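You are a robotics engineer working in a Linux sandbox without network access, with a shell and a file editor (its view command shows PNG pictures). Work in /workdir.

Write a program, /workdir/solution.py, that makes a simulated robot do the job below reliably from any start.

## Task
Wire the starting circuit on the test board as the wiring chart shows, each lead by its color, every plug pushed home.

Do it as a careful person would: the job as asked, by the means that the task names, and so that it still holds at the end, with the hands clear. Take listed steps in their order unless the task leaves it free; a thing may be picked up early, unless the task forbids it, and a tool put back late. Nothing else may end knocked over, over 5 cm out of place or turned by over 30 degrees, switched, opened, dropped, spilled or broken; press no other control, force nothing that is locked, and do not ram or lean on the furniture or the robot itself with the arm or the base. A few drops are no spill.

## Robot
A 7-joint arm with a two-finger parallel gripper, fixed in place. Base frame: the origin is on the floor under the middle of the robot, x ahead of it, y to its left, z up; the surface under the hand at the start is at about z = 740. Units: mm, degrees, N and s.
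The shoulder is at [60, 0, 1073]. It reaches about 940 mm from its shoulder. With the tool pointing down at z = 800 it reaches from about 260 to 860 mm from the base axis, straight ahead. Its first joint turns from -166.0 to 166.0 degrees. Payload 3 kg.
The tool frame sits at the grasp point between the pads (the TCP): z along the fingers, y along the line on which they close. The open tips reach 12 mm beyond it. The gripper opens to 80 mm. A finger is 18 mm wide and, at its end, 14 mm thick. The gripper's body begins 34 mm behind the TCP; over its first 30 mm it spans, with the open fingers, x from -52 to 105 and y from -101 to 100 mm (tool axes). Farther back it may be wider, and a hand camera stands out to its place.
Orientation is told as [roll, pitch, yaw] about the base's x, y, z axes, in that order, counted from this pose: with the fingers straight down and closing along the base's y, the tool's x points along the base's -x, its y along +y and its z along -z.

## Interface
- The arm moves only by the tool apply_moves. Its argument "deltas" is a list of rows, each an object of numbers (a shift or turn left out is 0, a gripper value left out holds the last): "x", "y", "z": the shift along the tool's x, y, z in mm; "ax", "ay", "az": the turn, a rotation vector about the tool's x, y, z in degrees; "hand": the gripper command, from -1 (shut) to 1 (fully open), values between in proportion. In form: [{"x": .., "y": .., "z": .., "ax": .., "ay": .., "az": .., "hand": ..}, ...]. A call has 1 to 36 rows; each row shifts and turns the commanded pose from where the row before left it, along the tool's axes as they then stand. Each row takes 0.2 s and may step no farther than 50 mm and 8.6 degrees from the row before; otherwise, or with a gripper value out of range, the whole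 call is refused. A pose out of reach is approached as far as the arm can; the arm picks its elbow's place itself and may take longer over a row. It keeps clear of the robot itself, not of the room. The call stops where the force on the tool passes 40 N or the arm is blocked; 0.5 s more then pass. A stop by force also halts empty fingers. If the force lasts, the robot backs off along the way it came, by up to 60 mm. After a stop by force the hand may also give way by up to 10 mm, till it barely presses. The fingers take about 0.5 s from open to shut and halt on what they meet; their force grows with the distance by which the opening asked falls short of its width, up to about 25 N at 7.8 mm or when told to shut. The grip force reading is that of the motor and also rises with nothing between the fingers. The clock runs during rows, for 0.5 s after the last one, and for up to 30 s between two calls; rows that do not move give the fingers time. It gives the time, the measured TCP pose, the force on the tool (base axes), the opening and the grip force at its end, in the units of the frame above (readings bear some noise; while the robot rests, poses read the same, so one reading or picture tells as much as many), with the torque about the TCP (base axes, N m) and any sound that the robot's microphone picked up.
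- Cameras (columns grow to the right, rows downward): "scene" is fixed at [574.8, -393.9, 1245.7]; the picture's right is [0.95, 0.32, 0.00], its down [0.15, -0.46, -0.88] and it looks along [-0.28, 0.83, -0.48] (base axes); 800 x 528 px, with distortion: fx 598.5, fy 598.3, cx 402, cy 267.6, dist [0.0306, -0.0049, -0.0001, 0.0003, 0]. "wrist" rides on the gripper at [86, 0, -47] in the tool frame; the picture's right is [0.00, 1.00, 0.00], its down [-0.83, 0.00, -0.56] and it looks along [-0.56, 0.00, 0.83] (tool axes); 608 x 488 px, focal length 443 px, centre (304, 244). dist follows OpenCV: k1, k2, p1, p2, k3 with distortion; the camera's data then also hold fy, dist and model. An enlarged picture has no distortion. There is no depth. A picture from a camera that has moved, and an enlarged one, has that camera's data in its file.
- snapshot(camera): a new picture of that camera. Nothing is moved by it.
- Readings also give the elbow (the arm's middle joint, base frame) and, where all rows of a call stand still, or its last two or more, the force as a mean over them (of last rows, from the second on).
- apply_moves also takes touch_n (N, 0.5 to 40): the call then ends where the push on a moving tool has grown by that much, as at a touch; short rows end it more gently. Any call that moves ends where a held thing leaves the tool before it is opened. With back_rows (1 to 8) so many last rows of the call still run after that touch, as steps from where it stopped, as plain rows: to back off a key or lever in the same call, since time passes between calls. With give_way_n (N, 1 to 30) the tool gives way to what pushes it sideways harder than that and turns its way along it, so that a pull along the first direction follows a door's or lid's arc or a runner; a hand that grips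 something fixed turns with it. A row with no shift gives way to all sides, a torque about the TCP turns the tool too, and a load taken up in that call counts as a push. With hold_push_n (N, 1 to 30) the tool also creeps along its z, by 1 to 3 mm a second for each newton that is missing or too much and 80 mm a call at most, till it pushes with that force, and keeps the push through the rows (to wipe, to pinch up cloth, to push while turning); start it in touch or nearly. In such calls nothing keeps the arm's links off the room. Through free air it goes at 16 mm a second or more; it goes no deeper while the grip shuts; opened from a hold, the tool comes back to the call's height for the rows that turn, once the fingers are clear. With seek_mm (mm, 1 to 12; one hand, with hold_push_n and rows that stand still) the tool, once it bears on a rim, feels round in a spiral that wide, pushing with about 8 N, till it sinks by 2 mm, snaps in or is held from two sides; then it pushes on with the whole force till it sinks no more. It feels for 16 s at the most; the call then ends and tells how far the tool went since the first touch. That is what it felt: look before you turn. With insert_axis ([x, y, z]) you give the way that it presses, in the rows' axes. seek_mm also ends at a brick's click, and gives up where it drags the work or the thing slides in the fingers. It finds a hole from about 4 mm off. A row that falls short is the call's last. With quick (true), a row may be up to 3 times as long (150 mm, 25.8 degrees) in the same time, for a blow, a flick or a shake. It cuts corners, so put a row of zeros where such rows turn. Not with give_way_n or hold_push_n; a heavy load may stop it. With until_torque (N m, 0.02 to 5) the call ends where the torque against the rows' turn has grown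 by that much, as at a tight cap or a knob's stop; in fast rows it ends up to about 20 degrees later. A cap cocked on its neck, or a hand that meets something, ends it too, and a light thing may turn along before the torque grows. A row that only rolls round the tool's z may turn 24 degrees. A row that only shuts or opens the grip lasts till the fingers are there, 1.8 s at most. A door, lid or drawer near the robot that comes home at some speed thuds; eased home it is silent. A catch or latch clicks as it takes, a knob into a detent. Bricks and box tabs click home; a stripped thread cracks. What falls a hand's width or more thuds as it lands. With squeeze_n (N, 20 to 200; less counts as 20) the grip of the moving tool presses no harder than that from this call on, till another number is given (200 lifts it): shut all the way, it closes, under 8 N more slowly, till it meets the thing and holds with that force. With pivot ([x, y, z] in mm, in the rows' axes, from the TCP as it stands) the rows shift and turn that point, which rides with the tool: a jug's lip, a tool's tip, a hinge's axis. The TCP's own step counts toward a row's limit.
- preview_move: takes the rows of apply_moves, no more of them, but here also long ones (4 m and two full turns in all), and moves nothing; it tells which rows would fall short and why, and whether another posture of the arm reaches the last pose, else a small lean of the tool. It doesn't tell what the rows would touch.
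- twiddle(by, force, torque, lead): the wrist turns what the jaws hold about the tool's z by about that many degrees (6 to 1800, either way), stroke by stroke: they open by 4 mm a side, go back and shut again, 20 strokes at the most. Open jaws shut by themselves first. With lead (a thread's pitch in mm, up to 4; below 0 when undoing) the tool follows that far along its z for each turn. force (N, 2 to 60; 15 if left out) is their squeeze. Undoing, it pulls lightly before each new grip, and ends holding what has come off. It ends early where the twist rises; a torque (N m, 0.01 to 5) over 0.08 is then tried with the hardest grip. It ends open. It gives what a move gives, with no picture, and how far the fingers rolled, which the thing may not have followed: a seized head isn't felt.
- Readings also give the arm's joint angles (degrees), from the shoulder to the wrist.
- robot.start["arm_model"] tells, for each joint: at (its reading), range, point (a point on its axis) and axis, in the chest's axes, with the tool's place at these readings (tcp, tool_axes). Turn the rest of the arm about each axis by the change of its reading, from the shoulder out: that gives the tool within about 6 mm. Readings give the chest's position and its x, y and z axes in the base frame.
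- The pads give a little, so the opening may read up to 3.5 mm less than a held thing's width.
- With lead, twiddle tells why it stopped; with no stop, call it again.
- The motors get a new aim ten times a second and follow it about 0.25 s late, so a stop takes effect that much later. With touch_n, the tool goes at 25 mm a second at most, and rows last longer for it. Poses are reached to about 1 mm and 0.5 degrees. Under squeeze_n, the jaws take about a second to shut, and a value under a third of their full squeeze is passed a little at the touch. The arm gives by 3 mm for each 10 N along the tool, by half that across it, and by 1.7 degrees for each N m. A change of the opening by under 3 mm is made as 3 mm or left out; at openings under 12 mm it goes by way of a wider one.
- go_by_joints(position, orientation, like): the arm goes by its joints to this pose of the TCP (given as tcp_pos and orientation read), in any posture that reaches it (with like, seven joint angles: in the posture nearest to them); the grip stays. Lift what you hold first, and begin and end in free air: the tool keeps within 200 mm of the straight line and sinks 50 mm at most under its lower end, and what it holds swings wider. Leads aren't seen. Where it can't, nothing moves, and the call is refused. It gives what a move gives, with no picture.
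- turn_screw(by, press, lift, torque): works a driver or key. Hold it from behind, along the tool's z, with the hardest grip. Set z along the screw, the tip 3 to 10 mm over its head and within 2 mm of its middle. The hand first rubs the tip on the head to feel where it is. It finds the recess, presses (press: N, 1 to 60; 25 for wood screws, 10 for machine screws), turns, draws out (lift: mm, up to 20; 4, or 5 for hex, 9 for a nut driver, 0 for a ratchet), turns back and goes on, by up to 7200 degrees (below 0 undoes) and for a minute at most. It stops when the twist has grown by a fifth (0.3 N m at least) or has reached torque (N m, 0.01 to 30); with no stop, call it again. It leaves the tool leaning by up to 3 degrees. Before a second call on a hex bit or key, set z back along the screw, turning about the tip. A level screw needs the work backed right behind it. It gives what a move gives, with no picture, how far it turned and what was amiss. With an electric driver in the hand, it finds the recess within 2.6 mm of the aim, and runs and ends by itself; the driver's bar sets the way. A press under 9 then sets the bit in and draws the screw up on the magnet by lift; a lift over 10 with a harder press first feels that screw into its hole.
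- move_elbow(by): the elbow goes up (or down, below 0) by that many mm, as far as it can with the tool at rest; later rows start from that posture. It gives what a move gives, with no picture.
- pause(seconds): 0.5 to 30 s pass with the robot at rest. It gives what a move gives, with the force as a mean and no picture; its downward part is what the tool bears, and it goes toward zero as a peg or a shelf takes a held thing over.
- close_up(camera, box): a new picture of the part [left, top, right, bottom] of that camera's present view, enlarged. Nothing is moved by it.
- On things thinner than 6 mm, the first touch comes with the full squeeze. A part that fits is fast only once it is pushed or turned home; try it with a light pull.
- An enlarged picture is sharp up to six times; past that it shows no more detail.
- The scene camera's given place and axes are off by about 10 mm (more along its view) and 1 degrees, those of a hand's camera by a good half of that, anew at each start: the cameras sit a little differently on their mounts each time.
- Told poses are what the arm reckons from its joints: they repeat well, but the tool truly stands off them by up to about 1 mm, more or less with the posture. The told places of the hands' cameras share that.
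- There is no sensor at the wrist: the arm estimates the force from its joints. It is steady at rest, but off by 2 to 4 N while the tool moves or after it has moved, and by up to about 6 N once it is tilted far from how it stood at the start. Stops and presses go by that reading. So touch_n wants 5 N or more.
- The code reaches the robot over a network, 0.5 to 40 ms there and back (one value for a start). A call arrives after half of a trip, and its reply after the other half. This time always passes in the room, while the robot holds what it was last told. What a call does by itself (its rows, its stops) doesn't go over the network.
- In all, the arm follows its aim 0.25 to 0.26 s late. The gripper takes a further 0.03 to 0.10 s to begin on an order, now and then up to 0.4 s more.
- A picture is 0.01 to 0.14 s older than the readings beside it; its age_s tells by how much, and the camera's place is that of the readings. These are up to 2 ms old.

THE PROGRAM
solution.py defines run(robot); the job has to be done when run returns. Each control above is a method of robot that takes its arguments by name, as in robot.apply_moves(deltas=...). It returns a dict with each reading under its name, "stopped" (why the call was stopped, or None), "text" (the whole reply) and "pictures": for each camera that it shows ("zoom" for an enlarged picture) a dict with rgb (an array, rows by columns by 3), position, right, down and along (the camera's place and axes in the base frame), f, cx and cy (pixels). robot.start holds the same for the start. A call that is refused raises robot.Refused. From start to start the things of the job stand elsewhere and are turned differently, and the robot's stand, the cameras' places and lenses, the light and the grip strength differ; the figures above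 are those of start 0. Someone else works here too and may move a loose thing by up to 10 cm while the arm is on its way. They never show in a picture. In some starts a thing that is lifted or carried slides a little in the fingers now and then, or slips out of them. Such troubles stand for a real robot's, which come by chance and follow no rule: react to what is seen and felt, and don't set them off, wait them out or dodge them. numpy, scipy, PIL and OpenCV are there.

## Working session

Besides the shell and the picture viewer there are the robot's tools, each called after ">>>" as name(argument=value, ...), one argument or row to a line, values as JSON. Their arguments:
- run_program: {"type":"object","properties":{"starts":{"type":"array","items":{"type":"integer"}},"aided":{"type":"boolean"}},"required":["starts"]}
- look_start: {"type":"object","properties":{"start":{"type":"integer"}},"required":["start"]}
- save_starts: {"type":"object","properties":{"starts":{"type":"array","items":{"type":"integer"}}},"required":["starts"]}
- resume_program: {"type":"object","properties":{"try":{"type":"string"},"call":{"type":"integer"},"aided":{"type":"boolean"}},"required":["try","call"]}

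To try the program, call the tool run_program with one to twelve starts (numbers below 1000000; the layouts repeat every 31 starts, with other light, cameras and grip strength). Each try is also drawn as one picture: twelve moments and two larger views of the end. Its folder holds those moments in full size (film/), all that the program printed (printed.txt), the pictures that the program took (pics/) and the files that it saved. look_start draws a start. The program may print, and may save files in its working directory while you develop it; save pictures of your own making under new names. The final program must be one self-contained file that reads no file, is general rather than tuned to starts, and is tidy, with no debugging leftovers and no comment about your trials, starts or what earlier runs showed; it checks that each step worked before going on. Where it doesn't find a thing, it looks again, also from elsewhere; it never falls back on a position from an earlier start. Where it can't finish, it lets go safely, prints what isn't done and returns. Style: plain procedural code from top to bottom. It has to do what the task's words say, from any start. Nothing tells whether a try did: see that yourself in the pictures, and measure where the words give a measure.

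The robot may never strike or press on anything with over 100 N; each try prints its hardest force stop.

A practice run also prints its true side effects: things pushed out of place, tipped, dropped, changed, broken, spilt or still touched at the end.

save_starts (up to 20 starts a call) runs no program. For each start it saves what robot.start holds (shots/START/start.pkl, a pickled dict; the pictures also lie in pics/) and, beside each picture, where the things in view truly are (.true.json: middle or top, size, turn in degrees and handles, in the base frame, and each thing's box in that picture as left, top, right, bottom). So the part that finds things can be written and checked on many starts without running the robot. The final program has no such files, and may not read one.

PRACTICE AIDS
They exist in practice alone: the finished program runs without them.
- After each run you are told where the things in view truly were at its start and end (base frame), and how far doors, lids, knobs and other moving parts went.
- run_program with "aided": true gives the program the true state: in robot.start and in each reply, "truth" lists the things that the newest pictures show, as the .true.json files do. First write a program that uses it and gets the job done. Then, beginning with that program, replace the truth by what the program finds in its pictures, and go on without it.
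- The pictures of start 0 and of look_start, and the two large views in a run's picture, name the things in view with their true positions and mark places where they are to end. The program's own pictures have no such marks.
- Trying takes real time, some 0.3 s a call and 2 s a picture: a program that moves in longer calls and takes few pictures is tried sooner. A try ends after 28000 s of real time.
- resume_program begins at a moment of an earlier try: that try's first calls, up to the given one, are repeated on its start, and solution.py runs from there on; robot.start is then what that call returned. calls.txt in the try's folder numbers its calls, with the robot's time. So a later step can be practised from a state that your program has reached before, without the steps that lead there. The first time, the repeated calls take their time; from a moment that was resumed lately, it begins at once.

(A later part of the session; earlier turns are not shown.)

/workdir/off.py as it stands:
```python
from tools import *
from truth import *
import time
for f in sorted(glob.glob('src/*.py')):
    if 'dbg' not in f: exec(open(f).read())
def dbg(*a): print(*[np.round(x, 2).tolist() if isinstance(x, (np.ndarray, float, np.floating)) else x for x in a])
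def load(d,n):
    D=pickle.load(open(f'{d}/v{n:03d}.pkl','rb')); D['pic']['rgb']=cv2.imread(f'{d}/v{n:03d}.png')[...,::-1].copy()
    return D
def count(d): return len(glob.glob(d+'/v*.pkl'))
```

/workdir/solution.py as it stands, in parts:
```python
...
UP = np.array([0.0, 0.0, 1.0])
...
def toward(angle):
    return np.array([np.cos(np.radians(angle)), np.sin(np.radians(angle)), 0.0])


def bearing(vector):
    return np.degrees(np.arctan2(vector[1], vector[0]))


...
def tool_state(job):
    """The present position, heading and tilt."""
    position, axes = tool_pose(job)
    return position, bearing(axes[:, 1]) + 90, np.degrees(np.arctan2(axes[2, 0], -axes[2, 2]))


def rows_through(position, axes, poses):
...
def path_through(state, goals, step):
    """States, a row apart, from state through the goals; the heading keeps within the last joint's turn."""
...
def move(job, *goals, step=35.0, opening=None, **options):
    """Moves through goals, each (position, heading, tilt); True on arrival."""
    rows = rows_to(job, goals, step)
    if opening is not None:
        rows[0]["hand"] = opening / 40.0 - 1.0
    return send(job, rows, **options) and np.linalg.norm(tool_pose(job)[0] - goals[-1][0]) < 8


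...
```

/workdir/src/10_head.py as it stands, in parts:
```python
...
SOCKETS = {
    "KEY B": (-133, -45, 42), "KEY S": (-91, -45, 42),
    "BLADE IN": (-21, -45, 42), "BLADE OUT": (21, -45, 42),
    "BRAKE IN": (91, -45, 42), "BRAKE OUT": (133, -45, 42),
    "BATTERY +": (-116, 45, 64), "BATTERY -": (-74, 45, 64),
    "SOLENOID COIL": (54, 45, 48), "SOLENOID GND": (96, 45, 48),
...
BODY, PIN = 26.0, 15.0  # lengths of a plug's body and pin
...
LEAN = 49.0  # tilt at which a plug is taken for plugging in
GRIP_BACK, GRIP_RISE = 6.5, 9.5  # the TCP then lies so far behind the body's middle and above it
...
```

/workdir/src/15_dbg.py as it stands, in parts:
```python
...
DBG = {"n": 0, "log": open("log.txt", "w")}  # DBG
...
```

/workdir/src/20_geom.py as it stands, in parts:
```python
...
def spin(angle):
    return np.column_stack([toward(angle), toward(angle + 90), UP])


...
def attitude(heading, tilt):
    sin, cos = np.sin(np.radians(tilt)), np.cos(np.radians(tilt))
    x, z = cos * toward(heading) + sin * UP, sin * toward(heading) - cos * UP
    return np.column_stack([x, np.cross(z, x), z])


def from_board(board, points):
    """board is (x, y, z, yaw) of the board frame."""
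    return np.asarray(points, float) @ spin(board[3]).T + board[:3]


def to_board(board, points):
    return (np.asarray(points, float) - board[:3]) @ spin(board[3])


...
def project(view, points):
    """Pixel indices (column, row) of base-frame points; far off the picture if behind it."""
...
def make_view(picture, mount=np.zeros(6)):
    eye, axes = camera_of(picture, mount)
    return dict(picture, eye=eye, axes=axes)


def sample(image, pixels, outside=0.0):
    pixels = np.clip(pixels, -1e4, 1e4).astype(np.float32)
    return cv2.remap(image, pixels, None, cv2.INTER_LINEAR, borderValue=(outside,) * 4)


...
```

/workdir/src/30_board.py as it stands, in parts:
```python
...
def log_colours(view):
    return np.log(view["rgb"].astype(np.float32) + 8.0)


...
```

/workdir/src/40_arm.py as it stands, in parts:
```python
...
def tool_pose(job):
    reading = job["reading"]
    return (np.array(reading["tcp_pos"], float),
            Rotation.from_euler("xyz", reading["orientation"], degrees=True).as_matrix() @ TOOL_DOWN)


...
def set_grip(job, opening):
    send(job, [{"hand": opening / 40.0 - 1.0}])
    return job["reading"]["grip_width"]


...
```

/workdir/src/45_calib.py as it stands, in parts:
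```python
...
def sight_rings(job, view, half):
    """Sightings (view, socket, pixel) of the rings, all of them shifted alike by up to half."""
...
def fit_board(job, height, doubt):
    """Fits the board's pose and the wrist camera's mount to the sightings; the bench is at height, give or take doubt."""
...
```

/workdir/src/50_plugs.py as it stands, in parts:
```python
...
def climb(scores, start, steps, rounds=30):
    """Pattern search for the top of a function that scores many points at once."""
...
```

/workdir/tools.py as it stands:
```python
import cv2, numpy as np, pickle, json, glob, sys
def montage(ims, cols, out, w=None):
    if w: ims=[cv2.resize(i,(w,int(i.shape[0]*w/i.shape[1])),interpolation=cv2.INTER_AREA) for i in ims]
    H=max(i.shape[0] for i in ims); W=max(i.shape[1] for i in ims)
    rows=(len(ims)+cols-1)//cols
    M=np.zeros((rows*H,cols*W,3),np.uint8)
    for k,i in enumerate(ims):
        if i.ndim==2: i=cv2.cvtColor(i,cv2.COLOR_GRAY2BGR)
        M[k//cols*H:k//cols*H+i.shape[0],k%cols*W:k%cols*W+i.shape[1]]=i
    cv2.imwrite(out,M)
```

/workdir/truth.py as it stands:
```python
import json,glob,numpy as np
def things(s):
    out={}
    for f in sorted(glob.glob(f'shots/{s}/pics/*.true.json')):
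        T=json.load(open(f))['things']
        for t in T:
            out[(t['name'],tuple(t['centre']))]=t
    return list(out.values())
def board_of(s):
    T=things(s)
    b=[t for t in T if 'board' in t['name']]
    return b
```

```bash
cd /workdir && grep -v -e '   mv' -e '   pic' -e '   plug' runs/013_start0/log.txt | cut -c1-150; grep 'mv' runs/013_start0/log.txt | grep -i -e stop -e force -e block| cut -c1-250; cat > sc.py <<'EOF'
from tools import *
d=sorted(glob.glob(f'runs/*_start{sys.argv[1]}'))[-1]
fs=sorted(glob.glob(d+'/s*.jpg'))
if len(sys.argv)>4: fs=[fs[i-1] for i in eval(sys.argv[4]) if i<=len(fs)]
montage([cv2.imread(f) for f in fs],int(sys.argv[2]),'tmp/m1.png',w=int(sys.argv[3]))
EOF
python3 sc.py 0 3 520
```

```text
board 0.81 [330.0, 400.0, 740.0, -42.0]
rings 5 0.05 [331.67, 396.03, 740.08, -44.46] [-0.0, -0.02, 0.31, 0.09, -0.13, -0.01]
rings 15 0.13 [334.58, 389.45, 740.27, -44.46] [-5.59, -2.15, 0.28, 0.22, -0.25, -0.13]
rings 23 0.16 [334.78, 389.66, 742.81, -44.24] [-5.17, -0.72, -2.54, 0.38, -0.31, -0.35]
rings 32 0.31 [334.37, 389.88, 741.68, -45.12] [-3.88, -2.33, -1.41, 0.14, -0.39, 0.57]
rings 42 0.24 [334.16, 390.03, 741.2, -45.56] [-2.79, -2.88, -0.81, 0.07, -0.51, 1.01]
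rings 48 0.36 [334.22, 390.02, 741.48, -45.16] [-4.52, -2.64, -1.19, 0.09, -0.24, 0.65]
rings 57 0.58 [334.06, 389.99, 741.38, -45.1] [-4.37, -1.46, -1.55, 0.3, -0.27, 0.58]
chart 0.8899999856948853 [549.26, 559.33, 741.36, -43.1]
== wire white ['BRAKE IN', 'KEY S'] [0, 0]
heading BRAKE IN 11.71 -30.0
   in the way 0
   scene 1 hover BRAKE IN
probe BRAKE IN 0 0 8.4 [1.2, 1.8, 6.2]
pushed BRAKE IN -0.16   snap [-2.4, 0.0, 19.4]
   scene 2 left BRAKE IN
== wire white ['KEY S'] [0]
shift (0, [360.0, -60.0, 7.0], -15)
   in the way 0
== wire white ['KEY S'] [0]
heading KEY S 11.27 45.0
   in the way 0
   scene 3 hover KEY S
probe KEY S 0 0 8.5 [-0.1, -1.5, 4.6]
pushed KEY S -1.96   snap [0.9, -2.4, 13.9]
   scene 4 left KEY S
== wire green ['BLADE OUT', 'SOLENOID COIL'] [0, 0]
heading BLADE OUT 11.3 100.0
   in the way 0
   scene 5 hover BLADE OUT
probe BLADE OUT 0 0 9.4 [-1.5, 2.9, 3.1]
pushed BLADE OUT 0.34   snap [-5.1, -1.6, 25.8]
   scene 6 left BLADE OUT
== wire green ['SOLENOID COIL'] [0]
shift None
== wire yellow ['BLADE IN', 'BRAKE OUT'] [109, 66]
shift (0, [-330.0, -90.0, 7.0], -120)
   in the way 126
== wire yellow ['BLADE IN', 'BRAKE OUT'] [196, 371]
shift (0, [-240.0, -165.0, 7.0], -75)
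== wire yellow ['BLADE IN', 'BRAKE OUT'] [195, 365]
shift (0, [-270.0, -135.0, 7.0], -105)
== wire yellow ['BLADE IN', 'BRAKE OUT'] [198, 363]
shift (0, [-225.0, -45.0, 7.0], -45)
== wire yellow ['BLADE IN', 'BRAKE OUT'] [200, 367]
shift (0, [-270.0, -165.0, 7.0], -135)
== wire yellow ['BLADE IN', 'BRAKE OUT'] [197, 366]
shift (0, [-375.0, -150.0, 7.0], -45)
   in the way 172
== wire yellow ['BLADE IN', 'BRAKE OUT'] [219, 248]
shift None
shift None
== wire red ['KEY B', 'BATTERY +'] [188, 181]
shift (0, [-255.0, -15.0, 7.0], -60)
   in the way 166
== wire red ['KEY B', 'BATTERY +'] [126, 0]
heading KEY B 11.27 110.0
   in the way 0
   scene 7 hover KEY B
probe KEY B 0 0 1.8 [0.8, -1.7, 22.1]
probe KEY B 2.4 0 8.8 [-0.6, 1.6, 3.9]
pushed KEY B -1.26   snap [-2.0, 3.1, 10.4]
   scene 8 left KEY B
== wire red ['BATTERY +'] [63]
shift (0, [-255.0, -180.0, 7.0], -105)
== wire red ['BATTERY +'] [61]
shift (0, [-375.0, -15.0, 7.0], -135)
== wire red ['BATTERY +'] [63]
shift (0, [-375.0, 15.0, 7.0], -150)
== wire red ['BATTERY +'] [64]
shift (0, [-225.0, 15.0, 7.0], 30)
   in the way 243
== wire red ['BATTERY +'] [103]
shift (0, [-225.0, 60.0, 7.0], 45)
   in the way 101
== wire red ['BATTERY +'] [0]
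heading BATTERY + 11.71 135.0
   in the way 5
   scene 9 hover BATTERY +
probe BATTERY + 0 0 4.6 [0.0, -3.8, 13.9]
probe BATTERY + 2.4 0 5.4 [-2.3, -2.9, 13.1]
probe BATTERY + -2.4 0 8.7 [-3.5, -1.7, 5.1]
pushed BATTERY + -1.36   snap [-4.2, -4.5, 15.5]
   scene 10 left BATTERY +
== wire black ['SOLENOID GND', 'BATTERY -'] [0, 0]
shift None
shift (0, [270.0, -15.0, 7.0], -105)
   in the way 0
== wire black ['SOLENOID GND', 'BATTERY -'] [0, 0]
heading SOLENOID GND 11.73 5.0
   in the way 0
   scene 11 hover SOLENOID GND
probe SOLENOID GND 0 0 8.9 [0.5, 0.1, 6.0]
pushed SOLENOID GND 1.04   snap [-2.4, -4.6, 24.7]
   scene 12 left SOLENOID GND
== wire black ['BATTERY -'] [0]
shift None
   mv t=295.5 n=1 [-266.7, -119.5, 16.9] sw -20 tilt 0 F [-0.3, 1.8, 0.0] w 12.3 [63, 31, 22, 134, -33, 19, 51]  stopped in row 1: the force on the tool passed its limit at 40 N (the readings are from af
```

View /workdir/tmp/m1.png

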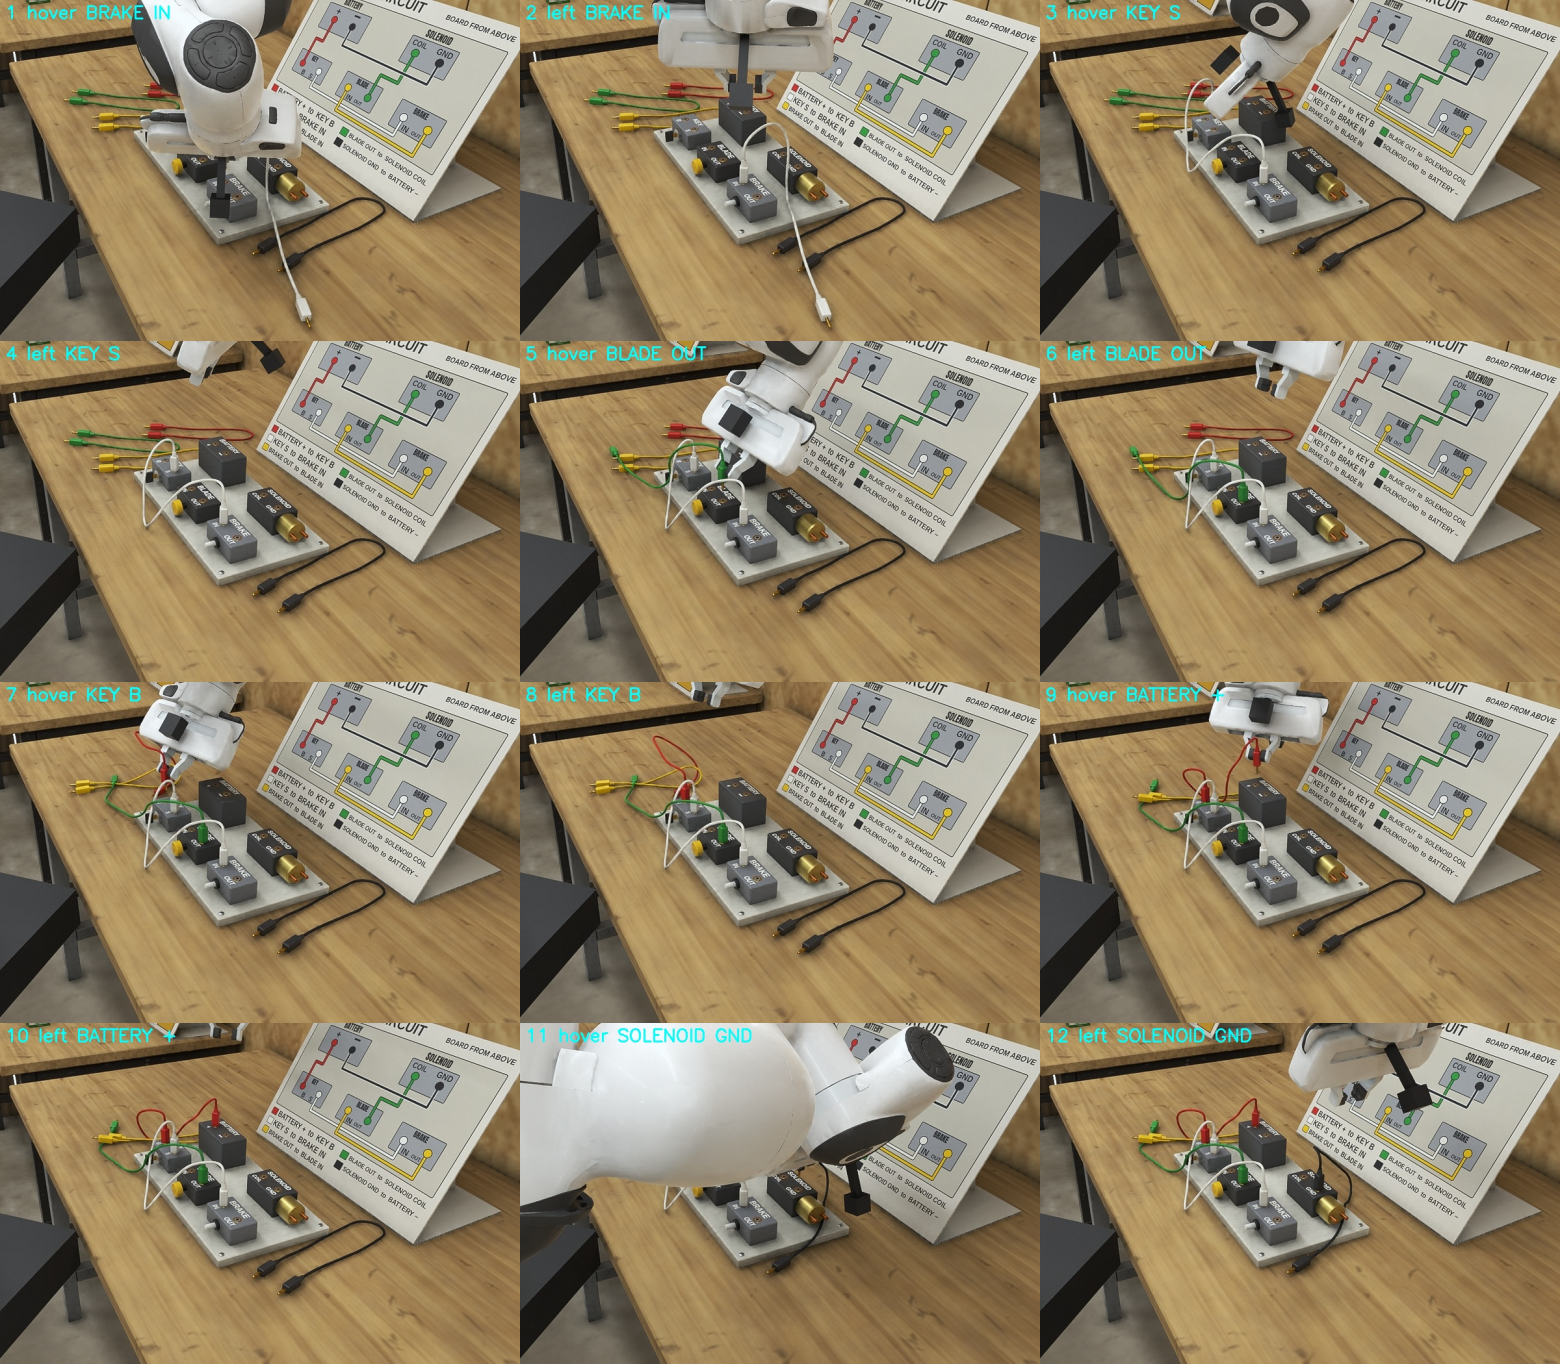

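```bash
cd /workdir && cat > t_cal.py <<'EOF'
from off import *
d=sys.argv[1]
Ds=[load(d,n) for n in range(2,9)]
J=load(d,10)['job']; job=dict(board=J['board'],mount=J['mount'])
views=[make_view(D['pic'],job['mount']) for D in Ds]
job['sightings']=[s for v in views for s in sight_rings(job,v,2)]
print(fit_board(job,740,10),job['board'].round(2),job['mount'].round(2))
for v,D in zip(views,Ds):
    vv=make_view(v,job['mount']); E=[]
    for w,name,px in job['sightings']:
        if w['position'] is v['position']:
            P=from_board(job['board'],SOCKETS[name]); ray=vv['axes']@np.array([(px[0]+.5-vv['cx'])/vv['f'],(px[1]+.5-vv['cy'])/vv['f'],1]); Q=vv['eye']+ray*(P[2]-vv['eye'][2])/ray[2]
            E.append((to_board(job['board'],Q)-SOCKETS[name])[:2])
    E=np.array(E); print(len(E),'mean',E.mean(0).round(2),'sd',E.std(0).round(2),np.round(D['reading']['joint angles']).astype(int), D['pic'].get('age_s'))
print(J['arm']['range'].T)
EOF
python3 t_cal.py runs/013_start0; python3 t_cal.py runs/013_start2; grep -v -e '   mv' -e '   pic' -e '   plug' -e scene -e rings runs/013_start2/log.txt | cut -c1-110 | grep -e probe -e bench -e refit
```

```text
0.509323611859937 [334.01 390.   741.36 -45.1 ] [-3.99 -1.27 -1.64  0.34 -0.35  0.56]
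10 mean [-0.31  0.01] sd [0.07 0.03] [ 51  12   4 101   2  96   5] 0.125
10 mean [0.52 0.27] sd [0.23 0.2 ] [ 49  -2   7 133  25  55  65] 0.125
8 mean [0.28 0.06] sd [0.06 0.05] [ 55  41   5  74 -15 113 -14] 0.111
9 mean [0.24 0.16] sd [0.76 0.11] [  42    0   -7  141   15   42 -108] 0.119
10 mean [-0.31  0.21] sd [0.26 0.25] [  49    7    3  122    0   50 -166] 0.128
6 mean [-0.09 -0.53] sd [0.27 0.3 ] [  52   11   -2  126   18   51 -130] 0.116
9 mean [-0.08 -0.86] sd [0.28 0.18] [ 45   0  10 137   3  52  13] 0.12
[[-164.  -99. -164.    6. -164.  -33. -209.]
 [ 164.   99.  164.  174.  164.  179.  119.]]
0.1460630453195718 [369.09 354.12 741.46 -45.06] [ 2.82 -7.16 -0.19 -0.33 -0.02  0.35]
10 mean [0.09 0.03] sd [0.02 0.01] [ 45  12   2 102   1  96   4] 0.021
10 mean [-0.11  0.07] sd [0.11 0.08] [ 44  -3   5 135  25  54  64] 0.02
7 mean [-0.03  0.04] sd [0.06 0.23] [ 47  41   7  75 -16 114 -13] 0.015
6 mean [ 0.05 -0.06] sd [0.07 0.03] [  34    0   -5  141   15   41 -109] 0.016
10 mean [ 0.01 -0.01] sd [0.12 0.14] [  42    6    4  124   -1   50 -167] 0.026
6 mean [-0.15 -0.12] sd [0.16 0.12] [  45    9   -2  129   18   50 -131] 0.046
10 mean [0.11 0.05] sd [0.09 0.14] [ 33  -1  16 139   4  52  12] 0.021
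[[-164.  -99. -164.    6. -164.  -33. -209.]
 [ 164.   99.  164.  174.  164.  179.  119.]]
probe BRAKE IN 0 0 9.1 [-1.5, 0.4, 3.8]
probe KEY S 0 0 8.9 [1.0, -1.0, 3.1]
probe BLADE OUT 0 0 4.8 [-0.1, -3.8, 17.8]
probe BLADE OUT 2.4 0 4.5 [1.2, -5.6, 17.6]
probe BLADE OUT -2.4 0 8.1 [-1.9, -1.6, 4.8]
probe BLADE IN 0 0 8.5 [1.6, 0.6, 5.4]
probe BRAKE OUT 0 0 4.9 [-5.4, 0.3, 15.2]
probe BRAKE OUT 2.4 0 3.6 [-5.9, -1.5, 16.4]
probe BRAKE OUT -2.4 0 8.0 [-2.1, 1.2, 5.2]
probe SOLENOID GND 0 0 9.2 [0.2, -2.4, 3.0]
probe BATTERY - 0 0 8.9 [1.7, 0.4, 2.6]
```

```bash
cd /workdir && cat > src/55_hold.py <<'EOF'

def held_outline():
    """Points (along, across, toward the camera) on a held plug's outline, and a point just outside each."""
    front, tip = BODY / 2, BODY / 2 + PIN
    half = [(t, 1.95, 0, 0, 1) for t in np.arange(front + 1, tip - 8, 0.6)]
    half += [(tip - 2 + 2 * np.cos(a), 2 * np.sin(a), 0, np.cos(a), np.sin(a)) for a in np.radians(np.arange(5, 91, 10))]
    half += [(front, y, 3, 1, 0) for y in np.arange(2.4, 4.3, 0.3)]
    half += [(t, 6, 4.3, 0, 1) for t in np.arange(front - 6.5, front - 2, 0.4)]
    rows = np.vstack([half, np.array(half) * [1, -1, 1, 1, -1]])
    return rows[:, :3], np.column_stack([rows[:, 3:], np.zeros(len(rows))])


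OUTLINE = held_outline()


def hold_scores(view, image, holds, gap):
    """Mean colour step across the outline; a hold is (along, across, toward the camera, lean), from the TCP."""
    position, axes = view["tool"]
    sin, cos, zero = np.sin(np.radians(holds[:, 3])), np.cos(np.radians(holds[:, 3])), np.zeros(len(holds))
    frames = np.stack([np.stack([cos, zero, sin], 1), np.stack([zero, zero + 1, zero], 1), np.stack([sin, zero, -cos], 1)], 1)
    inner, outer = (sample(image, project(view, (OUTLINE[0] + side * OUTLINE[1] + holds[:, None, :3]) @ frames @ axes.T + position))
                    for side in (-gap, gap))
    return np.sqrt(np.minimum(np.linalg.norm(inner - outer, axis=2), 0.6)).mean(1)


def fit_hold(view):
    logs = log_colours(view)
    pixel = 100.0 / view["f"]
    holds = np.array([(along, across, -GRIP_RISE + depth, LEAN) for along in np.arange(-4, 18, 0.4)
                      for across in np.arange(-1.6, 1.7, 0.4) for depth in (-6, -3, 0, 3, 6)])
    image = cv2.GaussianBlur(logs, (0, 0), 0.2 / pixel)
    best = holds[hold_scores(view, image, holds, 0.3).argmax()]
    for blur, steps in ((0.2, [0.2, 0.2, 1.5, 0]), (0.08, [0.05, 0.05, 0.5, 0])):
        image = cv2.GaussianBlur(logs, (0, 0), blur / pixel)
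        score, best = climb(lambda holds: hold_scores(view, image, holds, blur), best, steps, 60)
    return score, best

EOF
cat > t_hold.py <<'EOF'
from off import *
ims=[]
for d in sys.argv[1:]:
  for n in range(1,count(d)+1):
    D=load(d,n)
    if D['pic']['f']<600: continue
    job=D['job']; job['reading']=D['reading']; v=make_view(dict(D['pic'],tool=tool_pose(job)),job['mount'])
    sc,h=fit_hold(v); print(d[-7:],n,round(sc,2),h.round(2),'w',D['reading']['grip_width'],'z %.1f'%job['grasp'][0][2], v['rgb'].shape)
    im=v['rgb'][...,::-1].copy(); L=np.radians(h[3]); Fm=np.array([[np.cos(L),0,np.sin(L)],[0,1,0],[np.sin(L),0,-np.cos(L)]])
    for p in project(v,(OUTLINE[0]+h[:3])@Fm@v['tool'][1].T+v['tool'][0]): cv2.circle(im,tuple((p*16).astype(int)),20,(255,0,255),-1,cv2.LINE_AA,4)
    cv2.putText(im,str(n),(130,30),0,1,(255,255,0),2)
    ims.append(im[:,120:400])
montage(ims[:18],9,'tmp/m1.png',w=200)
EOF
python3 t_hold.py runs/013_start0 runs/013_start2
```

```text
_start0 15 0.61 [  5.67  -0.48 -11.59  49.  ] w 11.5 z 756.9 (488, 608, 3)
_start0 16 0.54 [  6.83  -0.33 -11.09  49.  ] w 11.5 z 756.9 (488, 608, 3)
_start0 21 0.51 [  4.99  -0.55 -16.06  49.  ] w 11.5 z 756.7 (488, 608, 3)
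_start0 22 0.52 [  5.22   0.05 -10.66  49.  ] w 11.5 z 756.7 (488, 608, 3)
_start0 25 0.57 [  6.19  -0.28 -12.94  49.  ] w 11.5 z 756.9 (488, 608, 3)
_start0 26 0.71 [  8.11   1.   -14.84  49.  ] w 11.5 z 756.9 (488, 608, 3)
_start0 45 0.51 [ 7.21  0.17 -9.41 49.  ] w 11.5 z 756.4 (488, 608, 3)
_start0 46 0.65 [  9.47   0.97 -14.97  49.  ] w 11.5 z 756.4 (488, 608, 3)
_start0 59 0.57 [  6.15   0.84 -13.    49.  ] w 11.5 z 756.7 (488, 608, 3)
_start0 60 0.72 [  6.29   0.91 -11.38  49.  ] w 11.5 z 756.7 (488, 608, 3)
_start0 65 0.57 [  7.47   0.07 -17.19  49.  ] w 11.5 z 756.7 (488, 608, 3)
_start0 66 0.67 [  8.34   0.06 -14.78  49.  ] w 11.5 z 756.7 (488, 608, 3)
_start2 15 0.53 [  5.3   -0.09 -10.5   49.  ] w 11.4 z 756.9 (488, 608, 3)
_start2 16 0.59 [ 6.550e+00 -3.000e-02 -1.238e+01  4.900e+01] w 11.4 z 756.9 (488, 608, 3)
_start2 19 0.56 [  5.25  -0.56 -12.5   49.  ] w 11.4 z 757.1 (488, 608, 3)
_start2 20 0.49 [ 6.31 -0.12 -9.94 49.  ] w 11.4 z 757.1 (488, 608, 3)
_start2 23 0.51 [  5.    -0.88 -12.06  49.  ] w 11.4 z 756.8 (488, 608, 3)
_start2 24 0.7 [  6.06   0.19 -11.66  49.  ] w 11.4 z 756.8 (488, 608, 3)
_start2 34 0.66 [  6.94  -0.55 -12.5   49.  ] w 11.4 z 756.5 (488, 608, 3)
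_start2 35 0.62 [  7.43   0.05 -15.34  49.  ] w 11.4 z 756.5 (488, 608, 3)
_start2 40 0.69 [  5.96   0.05 -12.53  49.  ] w 11.4 z 756.9 (488, 608, 3)
_start2 41 0.69 [  6.82   0.1  -11.    49.  ] w 11.4 z 756.9 (488, 608, 3)
_start2 45 0.57 [  5.83  -1.01 -17.    49.  ] w 11.4 z 756.2 (488, 608, 3)
_start2 46 0.68 [  7.13  -0.45 -14.81  49.  ] w 11.4 z 756.2 (488, 608, 3)
_start2 53 0.57 [  5.42  -0.3  -18.12  49.  ] w 11.4 z 757.6 (488, 608, 3)
_start2 54 0.6 [  5.84  -0.19 -15.31  49.  ] w 11.4 z 757.6 (488, 608, 3)
```

View /workdir/tmp/m1.png

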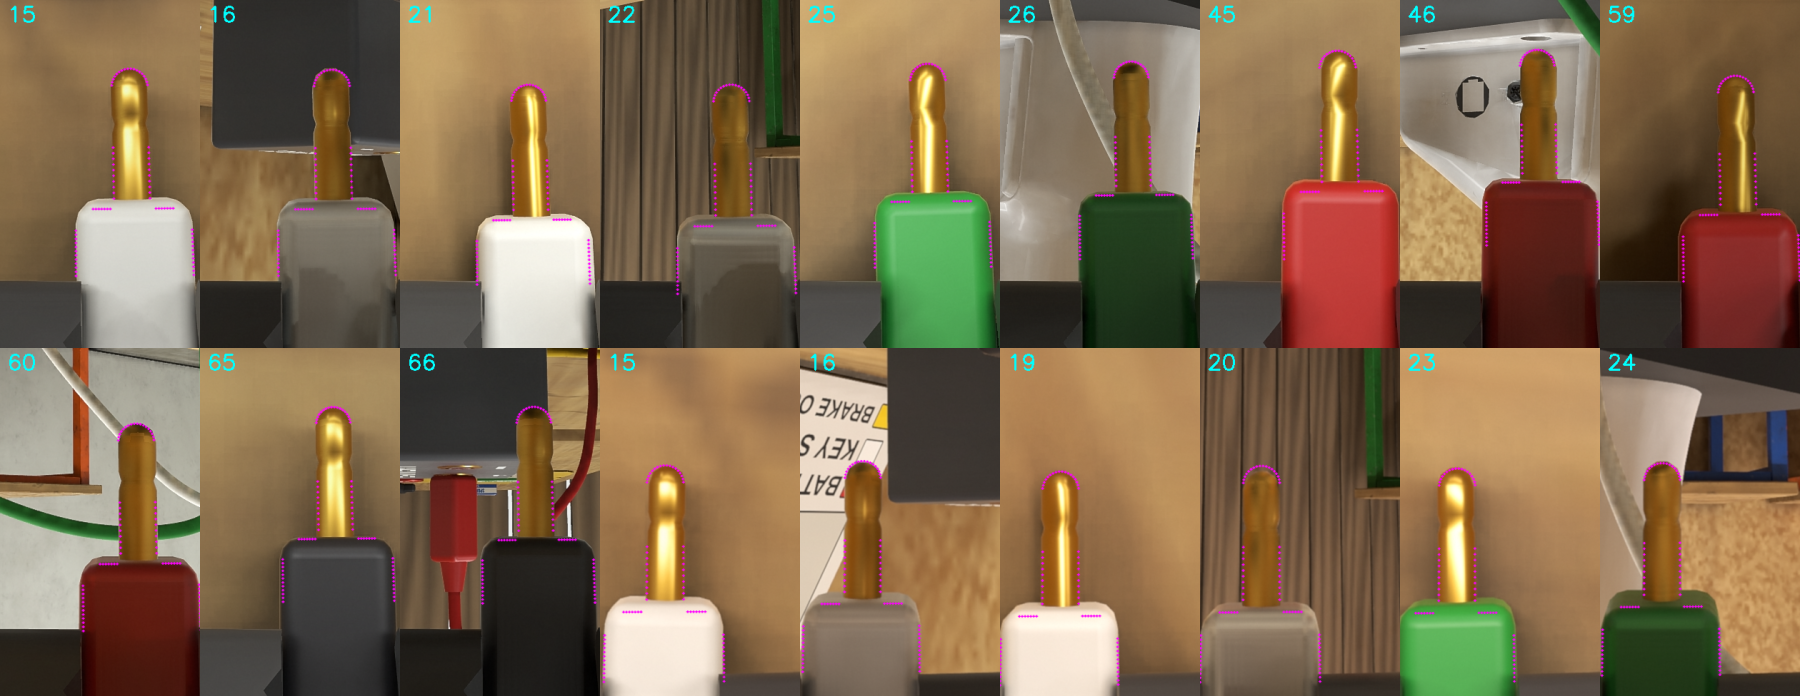

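```bash
cd /workdir && cat > src/55_hold.py <<'EOF'

def hold_frame(hold):
    """A hold is (along, across, up, lean, skew): where the root of the pin is from the TCP, and how the plug points.

    Gives the root and the plug's axes (along, across, toward the camera), both in the tool's axes.
    """
    return attitude(0, LEAN).T @ hold[:3], attitude(0, hold[3]).T @ spin(hold[4])


def held_outline(view, hold, gap=0.0):
    """Pixels on the outline of a held plug, or gap outside it."""
    root, frame = hold_frame(hold)
    position, axes = view["tool"]
    root, frame = position + axes @ root, axes @ frame
    face_shows = (view["eye"] - root) @ frame[:, 0] > 0
    rows = [(t, SH[0], 0, 0, 1) for t in np.arange(1.5, 6.6, 0.7)]
    rows += [(SH[1] - SH[4] + SH[4] * np.cos(a), SH[4] * np.sin(a), 0, np.cos(a), np.sin(a)) for a in np.radians(np.arange(5, 96, 10))]
    rows += [(0, y, -(6 - SH[3]) if face_shows else 6 - SH[3], 1, 0) for y in np.arange(2.5, 4.1, 0.3)]
    rows += [(0, y, 1.8 if face_shows else 6 - SH[3], 1, 0) for y in (0.2, 0.5, 0.8, 1.1)]
    rows += [(t, SH[2], 6 - SH[3], 0, 1) for t in np.arange(-7, -2, 0.4)]
    rows = np.vstack([rows, np.array(rows) * [1, -1, 1, 1, -1]])
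    rows[:, :2] += gap * rows[:, 3:]
    return project(view, rows[:, :3] @ frame.T + root)


SH = [1.95, 14, 6, 1.8, 2]
NOMINAL_HOLD = np.array([GRIP_BACK + BODY / 2, 0, -GRIP_RISE, LEAN, 0])


def edge_steps(image, inner, outer):
    return np.linalg.norm(sample(image, inner) - sample(image, outer), axis=-1)


def fit_hold(view):
    """How the plug sits in the fingers: (share of its outline that was found, hold)."""
    logs, scale = log_colours(view), view["f"] / 100.0
    image = cv2.GaussianBlur(logs, (0, 0), 0.2 * scale)
    holds = [NOMINAL_HOLD + [along, across, up, lean, 0] for along in np.arange(-9, 10, 0.5)
             for across in (-1, -0.5, 0, 0.5, 1) for up, lean in ((0, 0), (3, -10), (-3, 10))]
    steps = edge_steps(image, *(np.array([held_outline(view, hold, gap) for hold in holds]) for gap in (-0.35, 0.35)))
    hold = holds[np.sqrt(np.minimum(steps, 0.6)).mean(1).argmax()]
    image = cv2.GaussianBlur(logs, (0, 0), 0.06 * scale)
    for reach in (0.9, 0.6, 0.35):
        outline = held_outline(view, hold)
        normals = held_outline(view, hold, 1.0) - outline
        offsets = np.linspace(-reach, reach, 61)[:, None, None]
        steps = edge_steps(image, outline + (offsets - 0.08) * normals, outline + (offsets + 0.08) * normals)
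        edges, weights = outline + offsets[steps.argmax(0), 0] * normals, np.minimum(steps.max(0) / 0.2, 1)

        def misses(hold):
            apart = ((held_outline(view, hold) - edges) * normals).sum(1) / (normals ** 2).sum(1)
            return np.append(weights * apart / 0.05, (hold - NOMINAL_HOLD) / [8, 2, 4, 8, 3])

        fit = least_squares(misses, hold, loss="cauchy")
        hold = fit.x
    DBGF.append((edges, weights, normals))  # DBG
    return np.mean((np.abs(fit.fun[:-5]) < 3) & (weights > 0.25)), hold

DBGF = []  # DBG
EOF
sed -i '/^NOMINAL_HOLD/d' src/70_act.py
cat > t_hold.py <<'EOF'
from off import *
import off
ims=[]; data=[]
for d in sys.argv[1:]:
  for n in range(1,count(d)+1):
    D=load(d,n)
    if D['pic']['f']<600: continue
    job=D['job']; job['reading']=D['reading']; v=make_view(dict(D['pic'],tool=tool_pose(job)),job['mount'])
    t0=time.time(); sc,h=fit_hold(v); root,fr=hold_frame(h); tip=attitude(0,LEAN)@(root+14*fr[:,0])
    print(d[-7:],n,round(sc,2),h.round(1),'tip',tip.round(1),'z %.1f'%job['grasp'][0][2], round(time.time()-t0,1))
    data.append((v,h,*DBGF[-1]))
    im=v['rgb'][...,::-1].copy()
    for p in held_outline(v,h): cv2.circle(im,tuple((p*16).astype(int)),20,(255,0,255),-1,cv2.LINE_AA,4)
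    cv2.putText(im,str(n),(190,30),0,1,(255,255,0),2); c=int(held_outline(v,h)[:,0].mean())
    ims.append(im[40:440,max(0,c-110):c+110])
montage(ims[:26],9,'tmp/m1.png',w=200)
def res(x):
    SH[0],SH[1],SH[4]=x[:3]; out=[]
    for k,(v,h,e,w,nr) in enumerate(data):
        hh=x[3+5*k:8+5*k]; out.append(w*((held_outline(v,hh)-e)*nr).sum(1)/(nr**2).sum(1)/0.05); out.append((hh-NOMINAL_HOLD)/[8,2,4,8,3])
    return np.concatenate(out)
if len(data)<30:
    f=least_squares(res,np.concatenate([[SH[0],SH[1],SH[4]]]+[d[1] for d in data]),loss='cauchy',max_nfev=12); print(f.x[:3])
EOF
python3 t_hold.py runs/013_start0 runs/013_start2
```

```text
_start0 15 1.0 [ 19.6   0.5 -11.   48.    0.5] tip [ 33.6   0.6 -10.8] z 756.9 0.3
_start0 16 1.0 [20.8  0.4 -9.8 47.6  0.6] tip [34.8  0.6 -9.5] z 756.9 0.3
_start0 21 0.94 [ 18.4   0.6 -11.1  48.2   1. ] tip [ 32.4   0.8 -11. ] z 756.7 0.3
_start0 22 0.85 [ 19.1   0.  -10.5  48.    0.6] tip [ 33.1   0.2 -10.2] z 756.7 0.3
_start0 25 0.88 [ 20.1   0.3 -12.1  48.5   1. ] tip [ 34.1   0.5 -11.9] z 756.9 0.3
_start0 26 0.78 [ 21.3  -0.9 -10.8  49.3   0.4] tip [ 35.3  -0.8 -10.9] z 756.9 0.3
_start0 45 0.76 [ 20.2  -0.1 -10.4  49.3  -1.6] tip [ 34.2  -0.5 -10.4] z 756.4 0.3
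_start0 46 0.8 [ 22.5  -0.7 -10.9  48.4  -1.2] tip [ 36.5  -1.  -10.8] z 756.4 0.3
_start0 59 0.93 [19.6 -0.5 -8.  47.  -1.1] tip [33.6 -0.8 -7.5] z 756.7 0.3
_start0 60 0.79 [19.6 -0.7 -6.5 44.  -0.6] tip [33.6 -0.8 -5.3] z 756.7 0.3
_start0 65 0.89 [ 20.3   0.1 -14.9  53.3  -0.3] tip [ 34.2  -0.  -15.9] z 756.7 0.3
_start0 66 0.76 [ 21.5   0.  -10.6  49.    0.2] tip [ 35.5   0.1 -10.6] z 756.7 0.3
_start2 15 0.98 [ 19.3   0.1 -10.9  49.   -1. ] tip [ 33.3  -0.1 -10.9] z 756.9 0.3
_start2 16 0.94 [ 20.2  -0.1 -10.   46.5  -0.2] tip [34.2 -0.1 -9.4] z 756.9 0.3
_start2 19 0.95 [ 19.2   0.5 -11.2  49.2   0.1] tip [ 33.2   0.5 -11.3] z 757.1 0.3
_start2 20 0.71 [19.8  0.1 -9.7 49.   0.3] tip [33.8  0.2 -9.7] z 757.1 0.2
_start2 23 0.8 [ 18.3   0.9 -14.4  54.4   1.4] tip [ 32.3   1.2 -15.7] z 756.8 0.3
_start2 24 0.91 [19.9 -0.2 -9.8 42.8 -0.5] tip [33.9 -0.3 -8.3] z 756.8 0.3
_start2 34 0.84 [ 20.8   0.4 -10.4  50.    0.3] tip [ 34.8   0.5 -10.7] z 756.5 0.3
_start2 35 0.88 [ 20.3  -0.2 -11.9  57.4  -0.6] tip [ 34.1  -0.3 -14. ] z 756.5 0.3
_start2 40 0.95 [19.8 -0.2 -9.  43.3 -0.3] tip [33.7 -0.3 -7.6] z 756.9 0.3
_start2 41 0.77 [20.2 -0.1 -9.6 39.  -0.9] tip [34.  -0.3 -7.1] z 756.9 0.3
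_start2 45 0.8 [ 18.4   0.9 -14.7  59.7   1.4] tip [ 32.1   1.2 -17.3] z 756.2 0.3
_start2 46 0.77 [20.6  0.5 -5.4 54.2 -1.4] tip [34.6  0.1 -6.6] z 756.2 0.3
_start2 53 0.7 [ 18.7   0.3 -14.6  53.6  -0.8] tip [ 32.7   0.1 -15.8] z 757.6 0.3
_start2 54 0.61 [19.3 -0.3 -7.6 53.1  0.5] tip [33.3 -0.1 -8.6] z 757.6 0.3
[ 1.95857381 14.00810688  1.96045036]
```

View /workdir/tmp/m1.png

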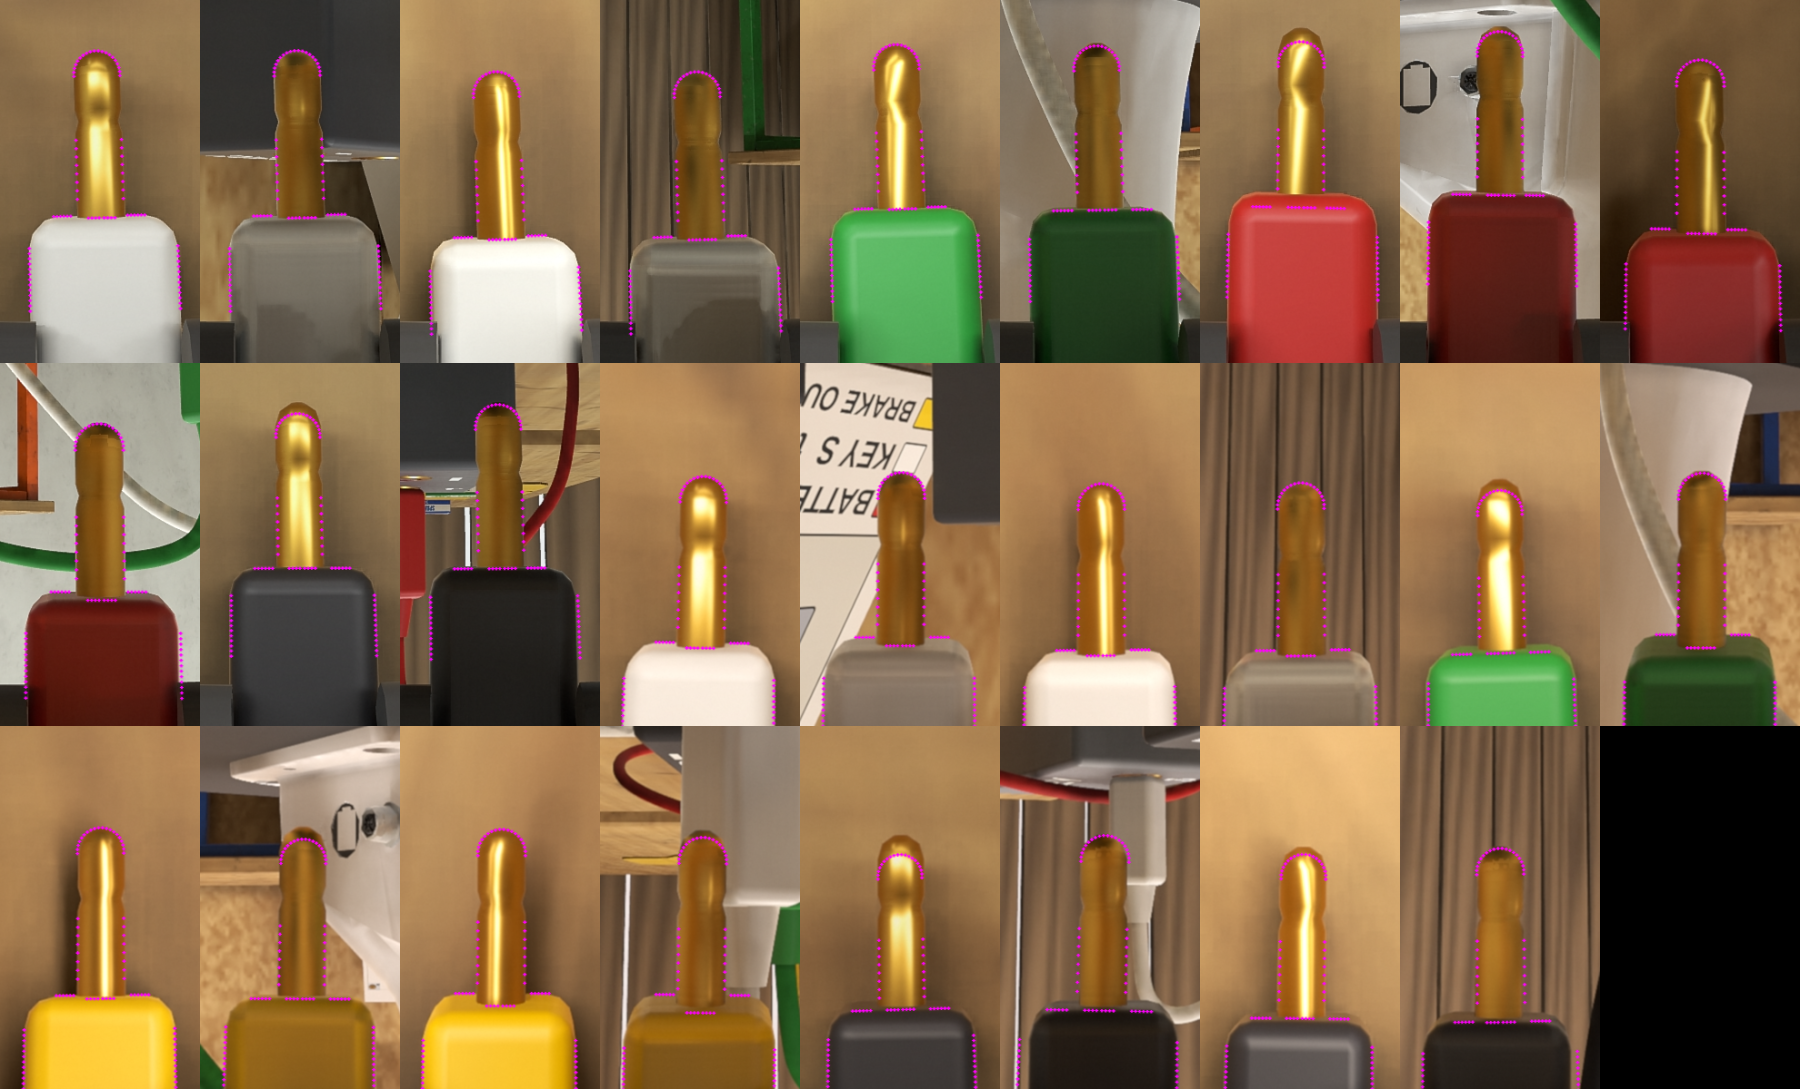

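```bash
cd /workdir
cat src/[1234]*.py src/50*.py > solution.py; cat >> solution.py <<'EOF'
def run(robot):
    start = robot.start
    job = {"robot": robot, "reading": start, "heard": "", "mount": np.zeros(6), "seated": {}}
    job["arm"] = {key: np.array(value) for key, value in start["arm_model"].items()}
    job["arm"]["chest"] = start["chest position"]
    b = bearing(tool_pose(job)[0])
    out = []
    for r in (300, 360, 430, 510, 600, 690, 760):
        top = r * toward(b) + 1000 * UP
        move(job, (tool_pose(job)[0] * [1, 1, 0] + 1100 * UP, b + 180, 0), (top + 100 * UP, b + 180, 0))
        for tilt, z in ((49, 756), (0, 757), (-41, 803)):
            for psi in range(-110, 210, 20):
                goals = [(top, b + 180 + psi, tilt), (r * toward(b) + z * UP, b + 180 + psi, tilt)]
                path = path_through(tool_state(job), goals, 45)
                path = path[2::3] + path[-1:]
                rows = rows_through(*tool_pose(job), [(p, attitude(h, t)) for p, h, t in path])
                rep = robot.preview_move(deltas=rows)
                out.append((r, tilt, z, psi, "would fall short" not in rep, rep["text"]))
    pickle.dump(out, open("prev.pkl", "wb"))
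EOF
```

```text
(no output)
```

>>> run_program(
  starts=[0],
)

```text
start 0: the program ran to its end; ended at 16 s after 343 calls; force stops 0; side effects: none; picture: runs/014_start0/film.png
truly, at the start (base frame, mm): red jumper lead middle [216.0, 677.0, 743.0]; red bullet plug middle [90.0, 661.0, 746.0], turned -73.0 degrees; red bullet plug middle [103.0, 619.0, 746.0], turned -73.0 degrees; white jumper lead middle [599.0, 184.0, 743.0]; white bullet plug middle [499.0, 105.0, 746.0], turned -42.0 degrees; white bullet plug middle [532.0, 76.0, 746.0], turned -42.0 degrees; yellow jumper lead middle [178.0, 534.0, 743.0]; yellow bullet plug middle [61.0, 489.0, 746.0], turned -63.0 degrees; yellow bullet plug middle [81.0, 450.0, 746.0], turned -63.0 degrees; green jumper lead middle [90.0, 575.0, 743.0]; green bullet plug middle [-38.0, 577.0, 746.0], turned -81.0 degrees; green bullet plug middle [-31.0, 534.0, 746.0], turned -81.0 degrees; black jumper lead middle [534.0, 309.0, 743.0]; black bullet plug middle [447.0, 214.0, 746.0], turned -28.0 degrees; black bullet plug middle [486.0, 193.0, 746.0], turned -28.0 degrees; wiring chart middle [547.0, 558.0, 873.0], turned -43.0 degrees
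truly, at the end (base frame, mm): red jumper lead middle [216.0, 677.0, 743.0]; red bullet plug middle [90.0, 661.0, 746.0], turned -73.0 degrees; red bullet plug middle [103.0, 619.0, 746.0], turned -73.0 degrees; white jumper lead middle [599.0, 184.0, 743.0]; white bullet plug middle [499.0, 105.0, 746.0], turned -42.0 degrees; white bullet plug middle [532.0, 76.0, 746.0], turned -42.0 degrees; yellow jumper lead middle [178.0, 534.0, 743.0]; yellow bullet plug middle [61.0, 489.0, 746.0], turned -63.0 degrees; yellow bullet plug middle [81.0, 450.0, 746.0], turned -63.0 degrees; green jumper lead middle [90.0, 575.0, 743.0]; green bullet plug middle [-38.0, 577.0, 746.0], turned -81.0 degrees; green bullet plug middle [-31.0, 534.0, 746.0], turned -81.0 degrees; black jumper lead middle [534.0, 309.0, 743.0]; black bullet plug middle [447.0, 214.0, 746.0], turned -28.0 degrees; black bullet plug middle [486.0, 193.0, 746.0], turned -28.0 degrees; wiring chart middle [547.0, 558.0, 873.0], turned -43.0 degrees
```

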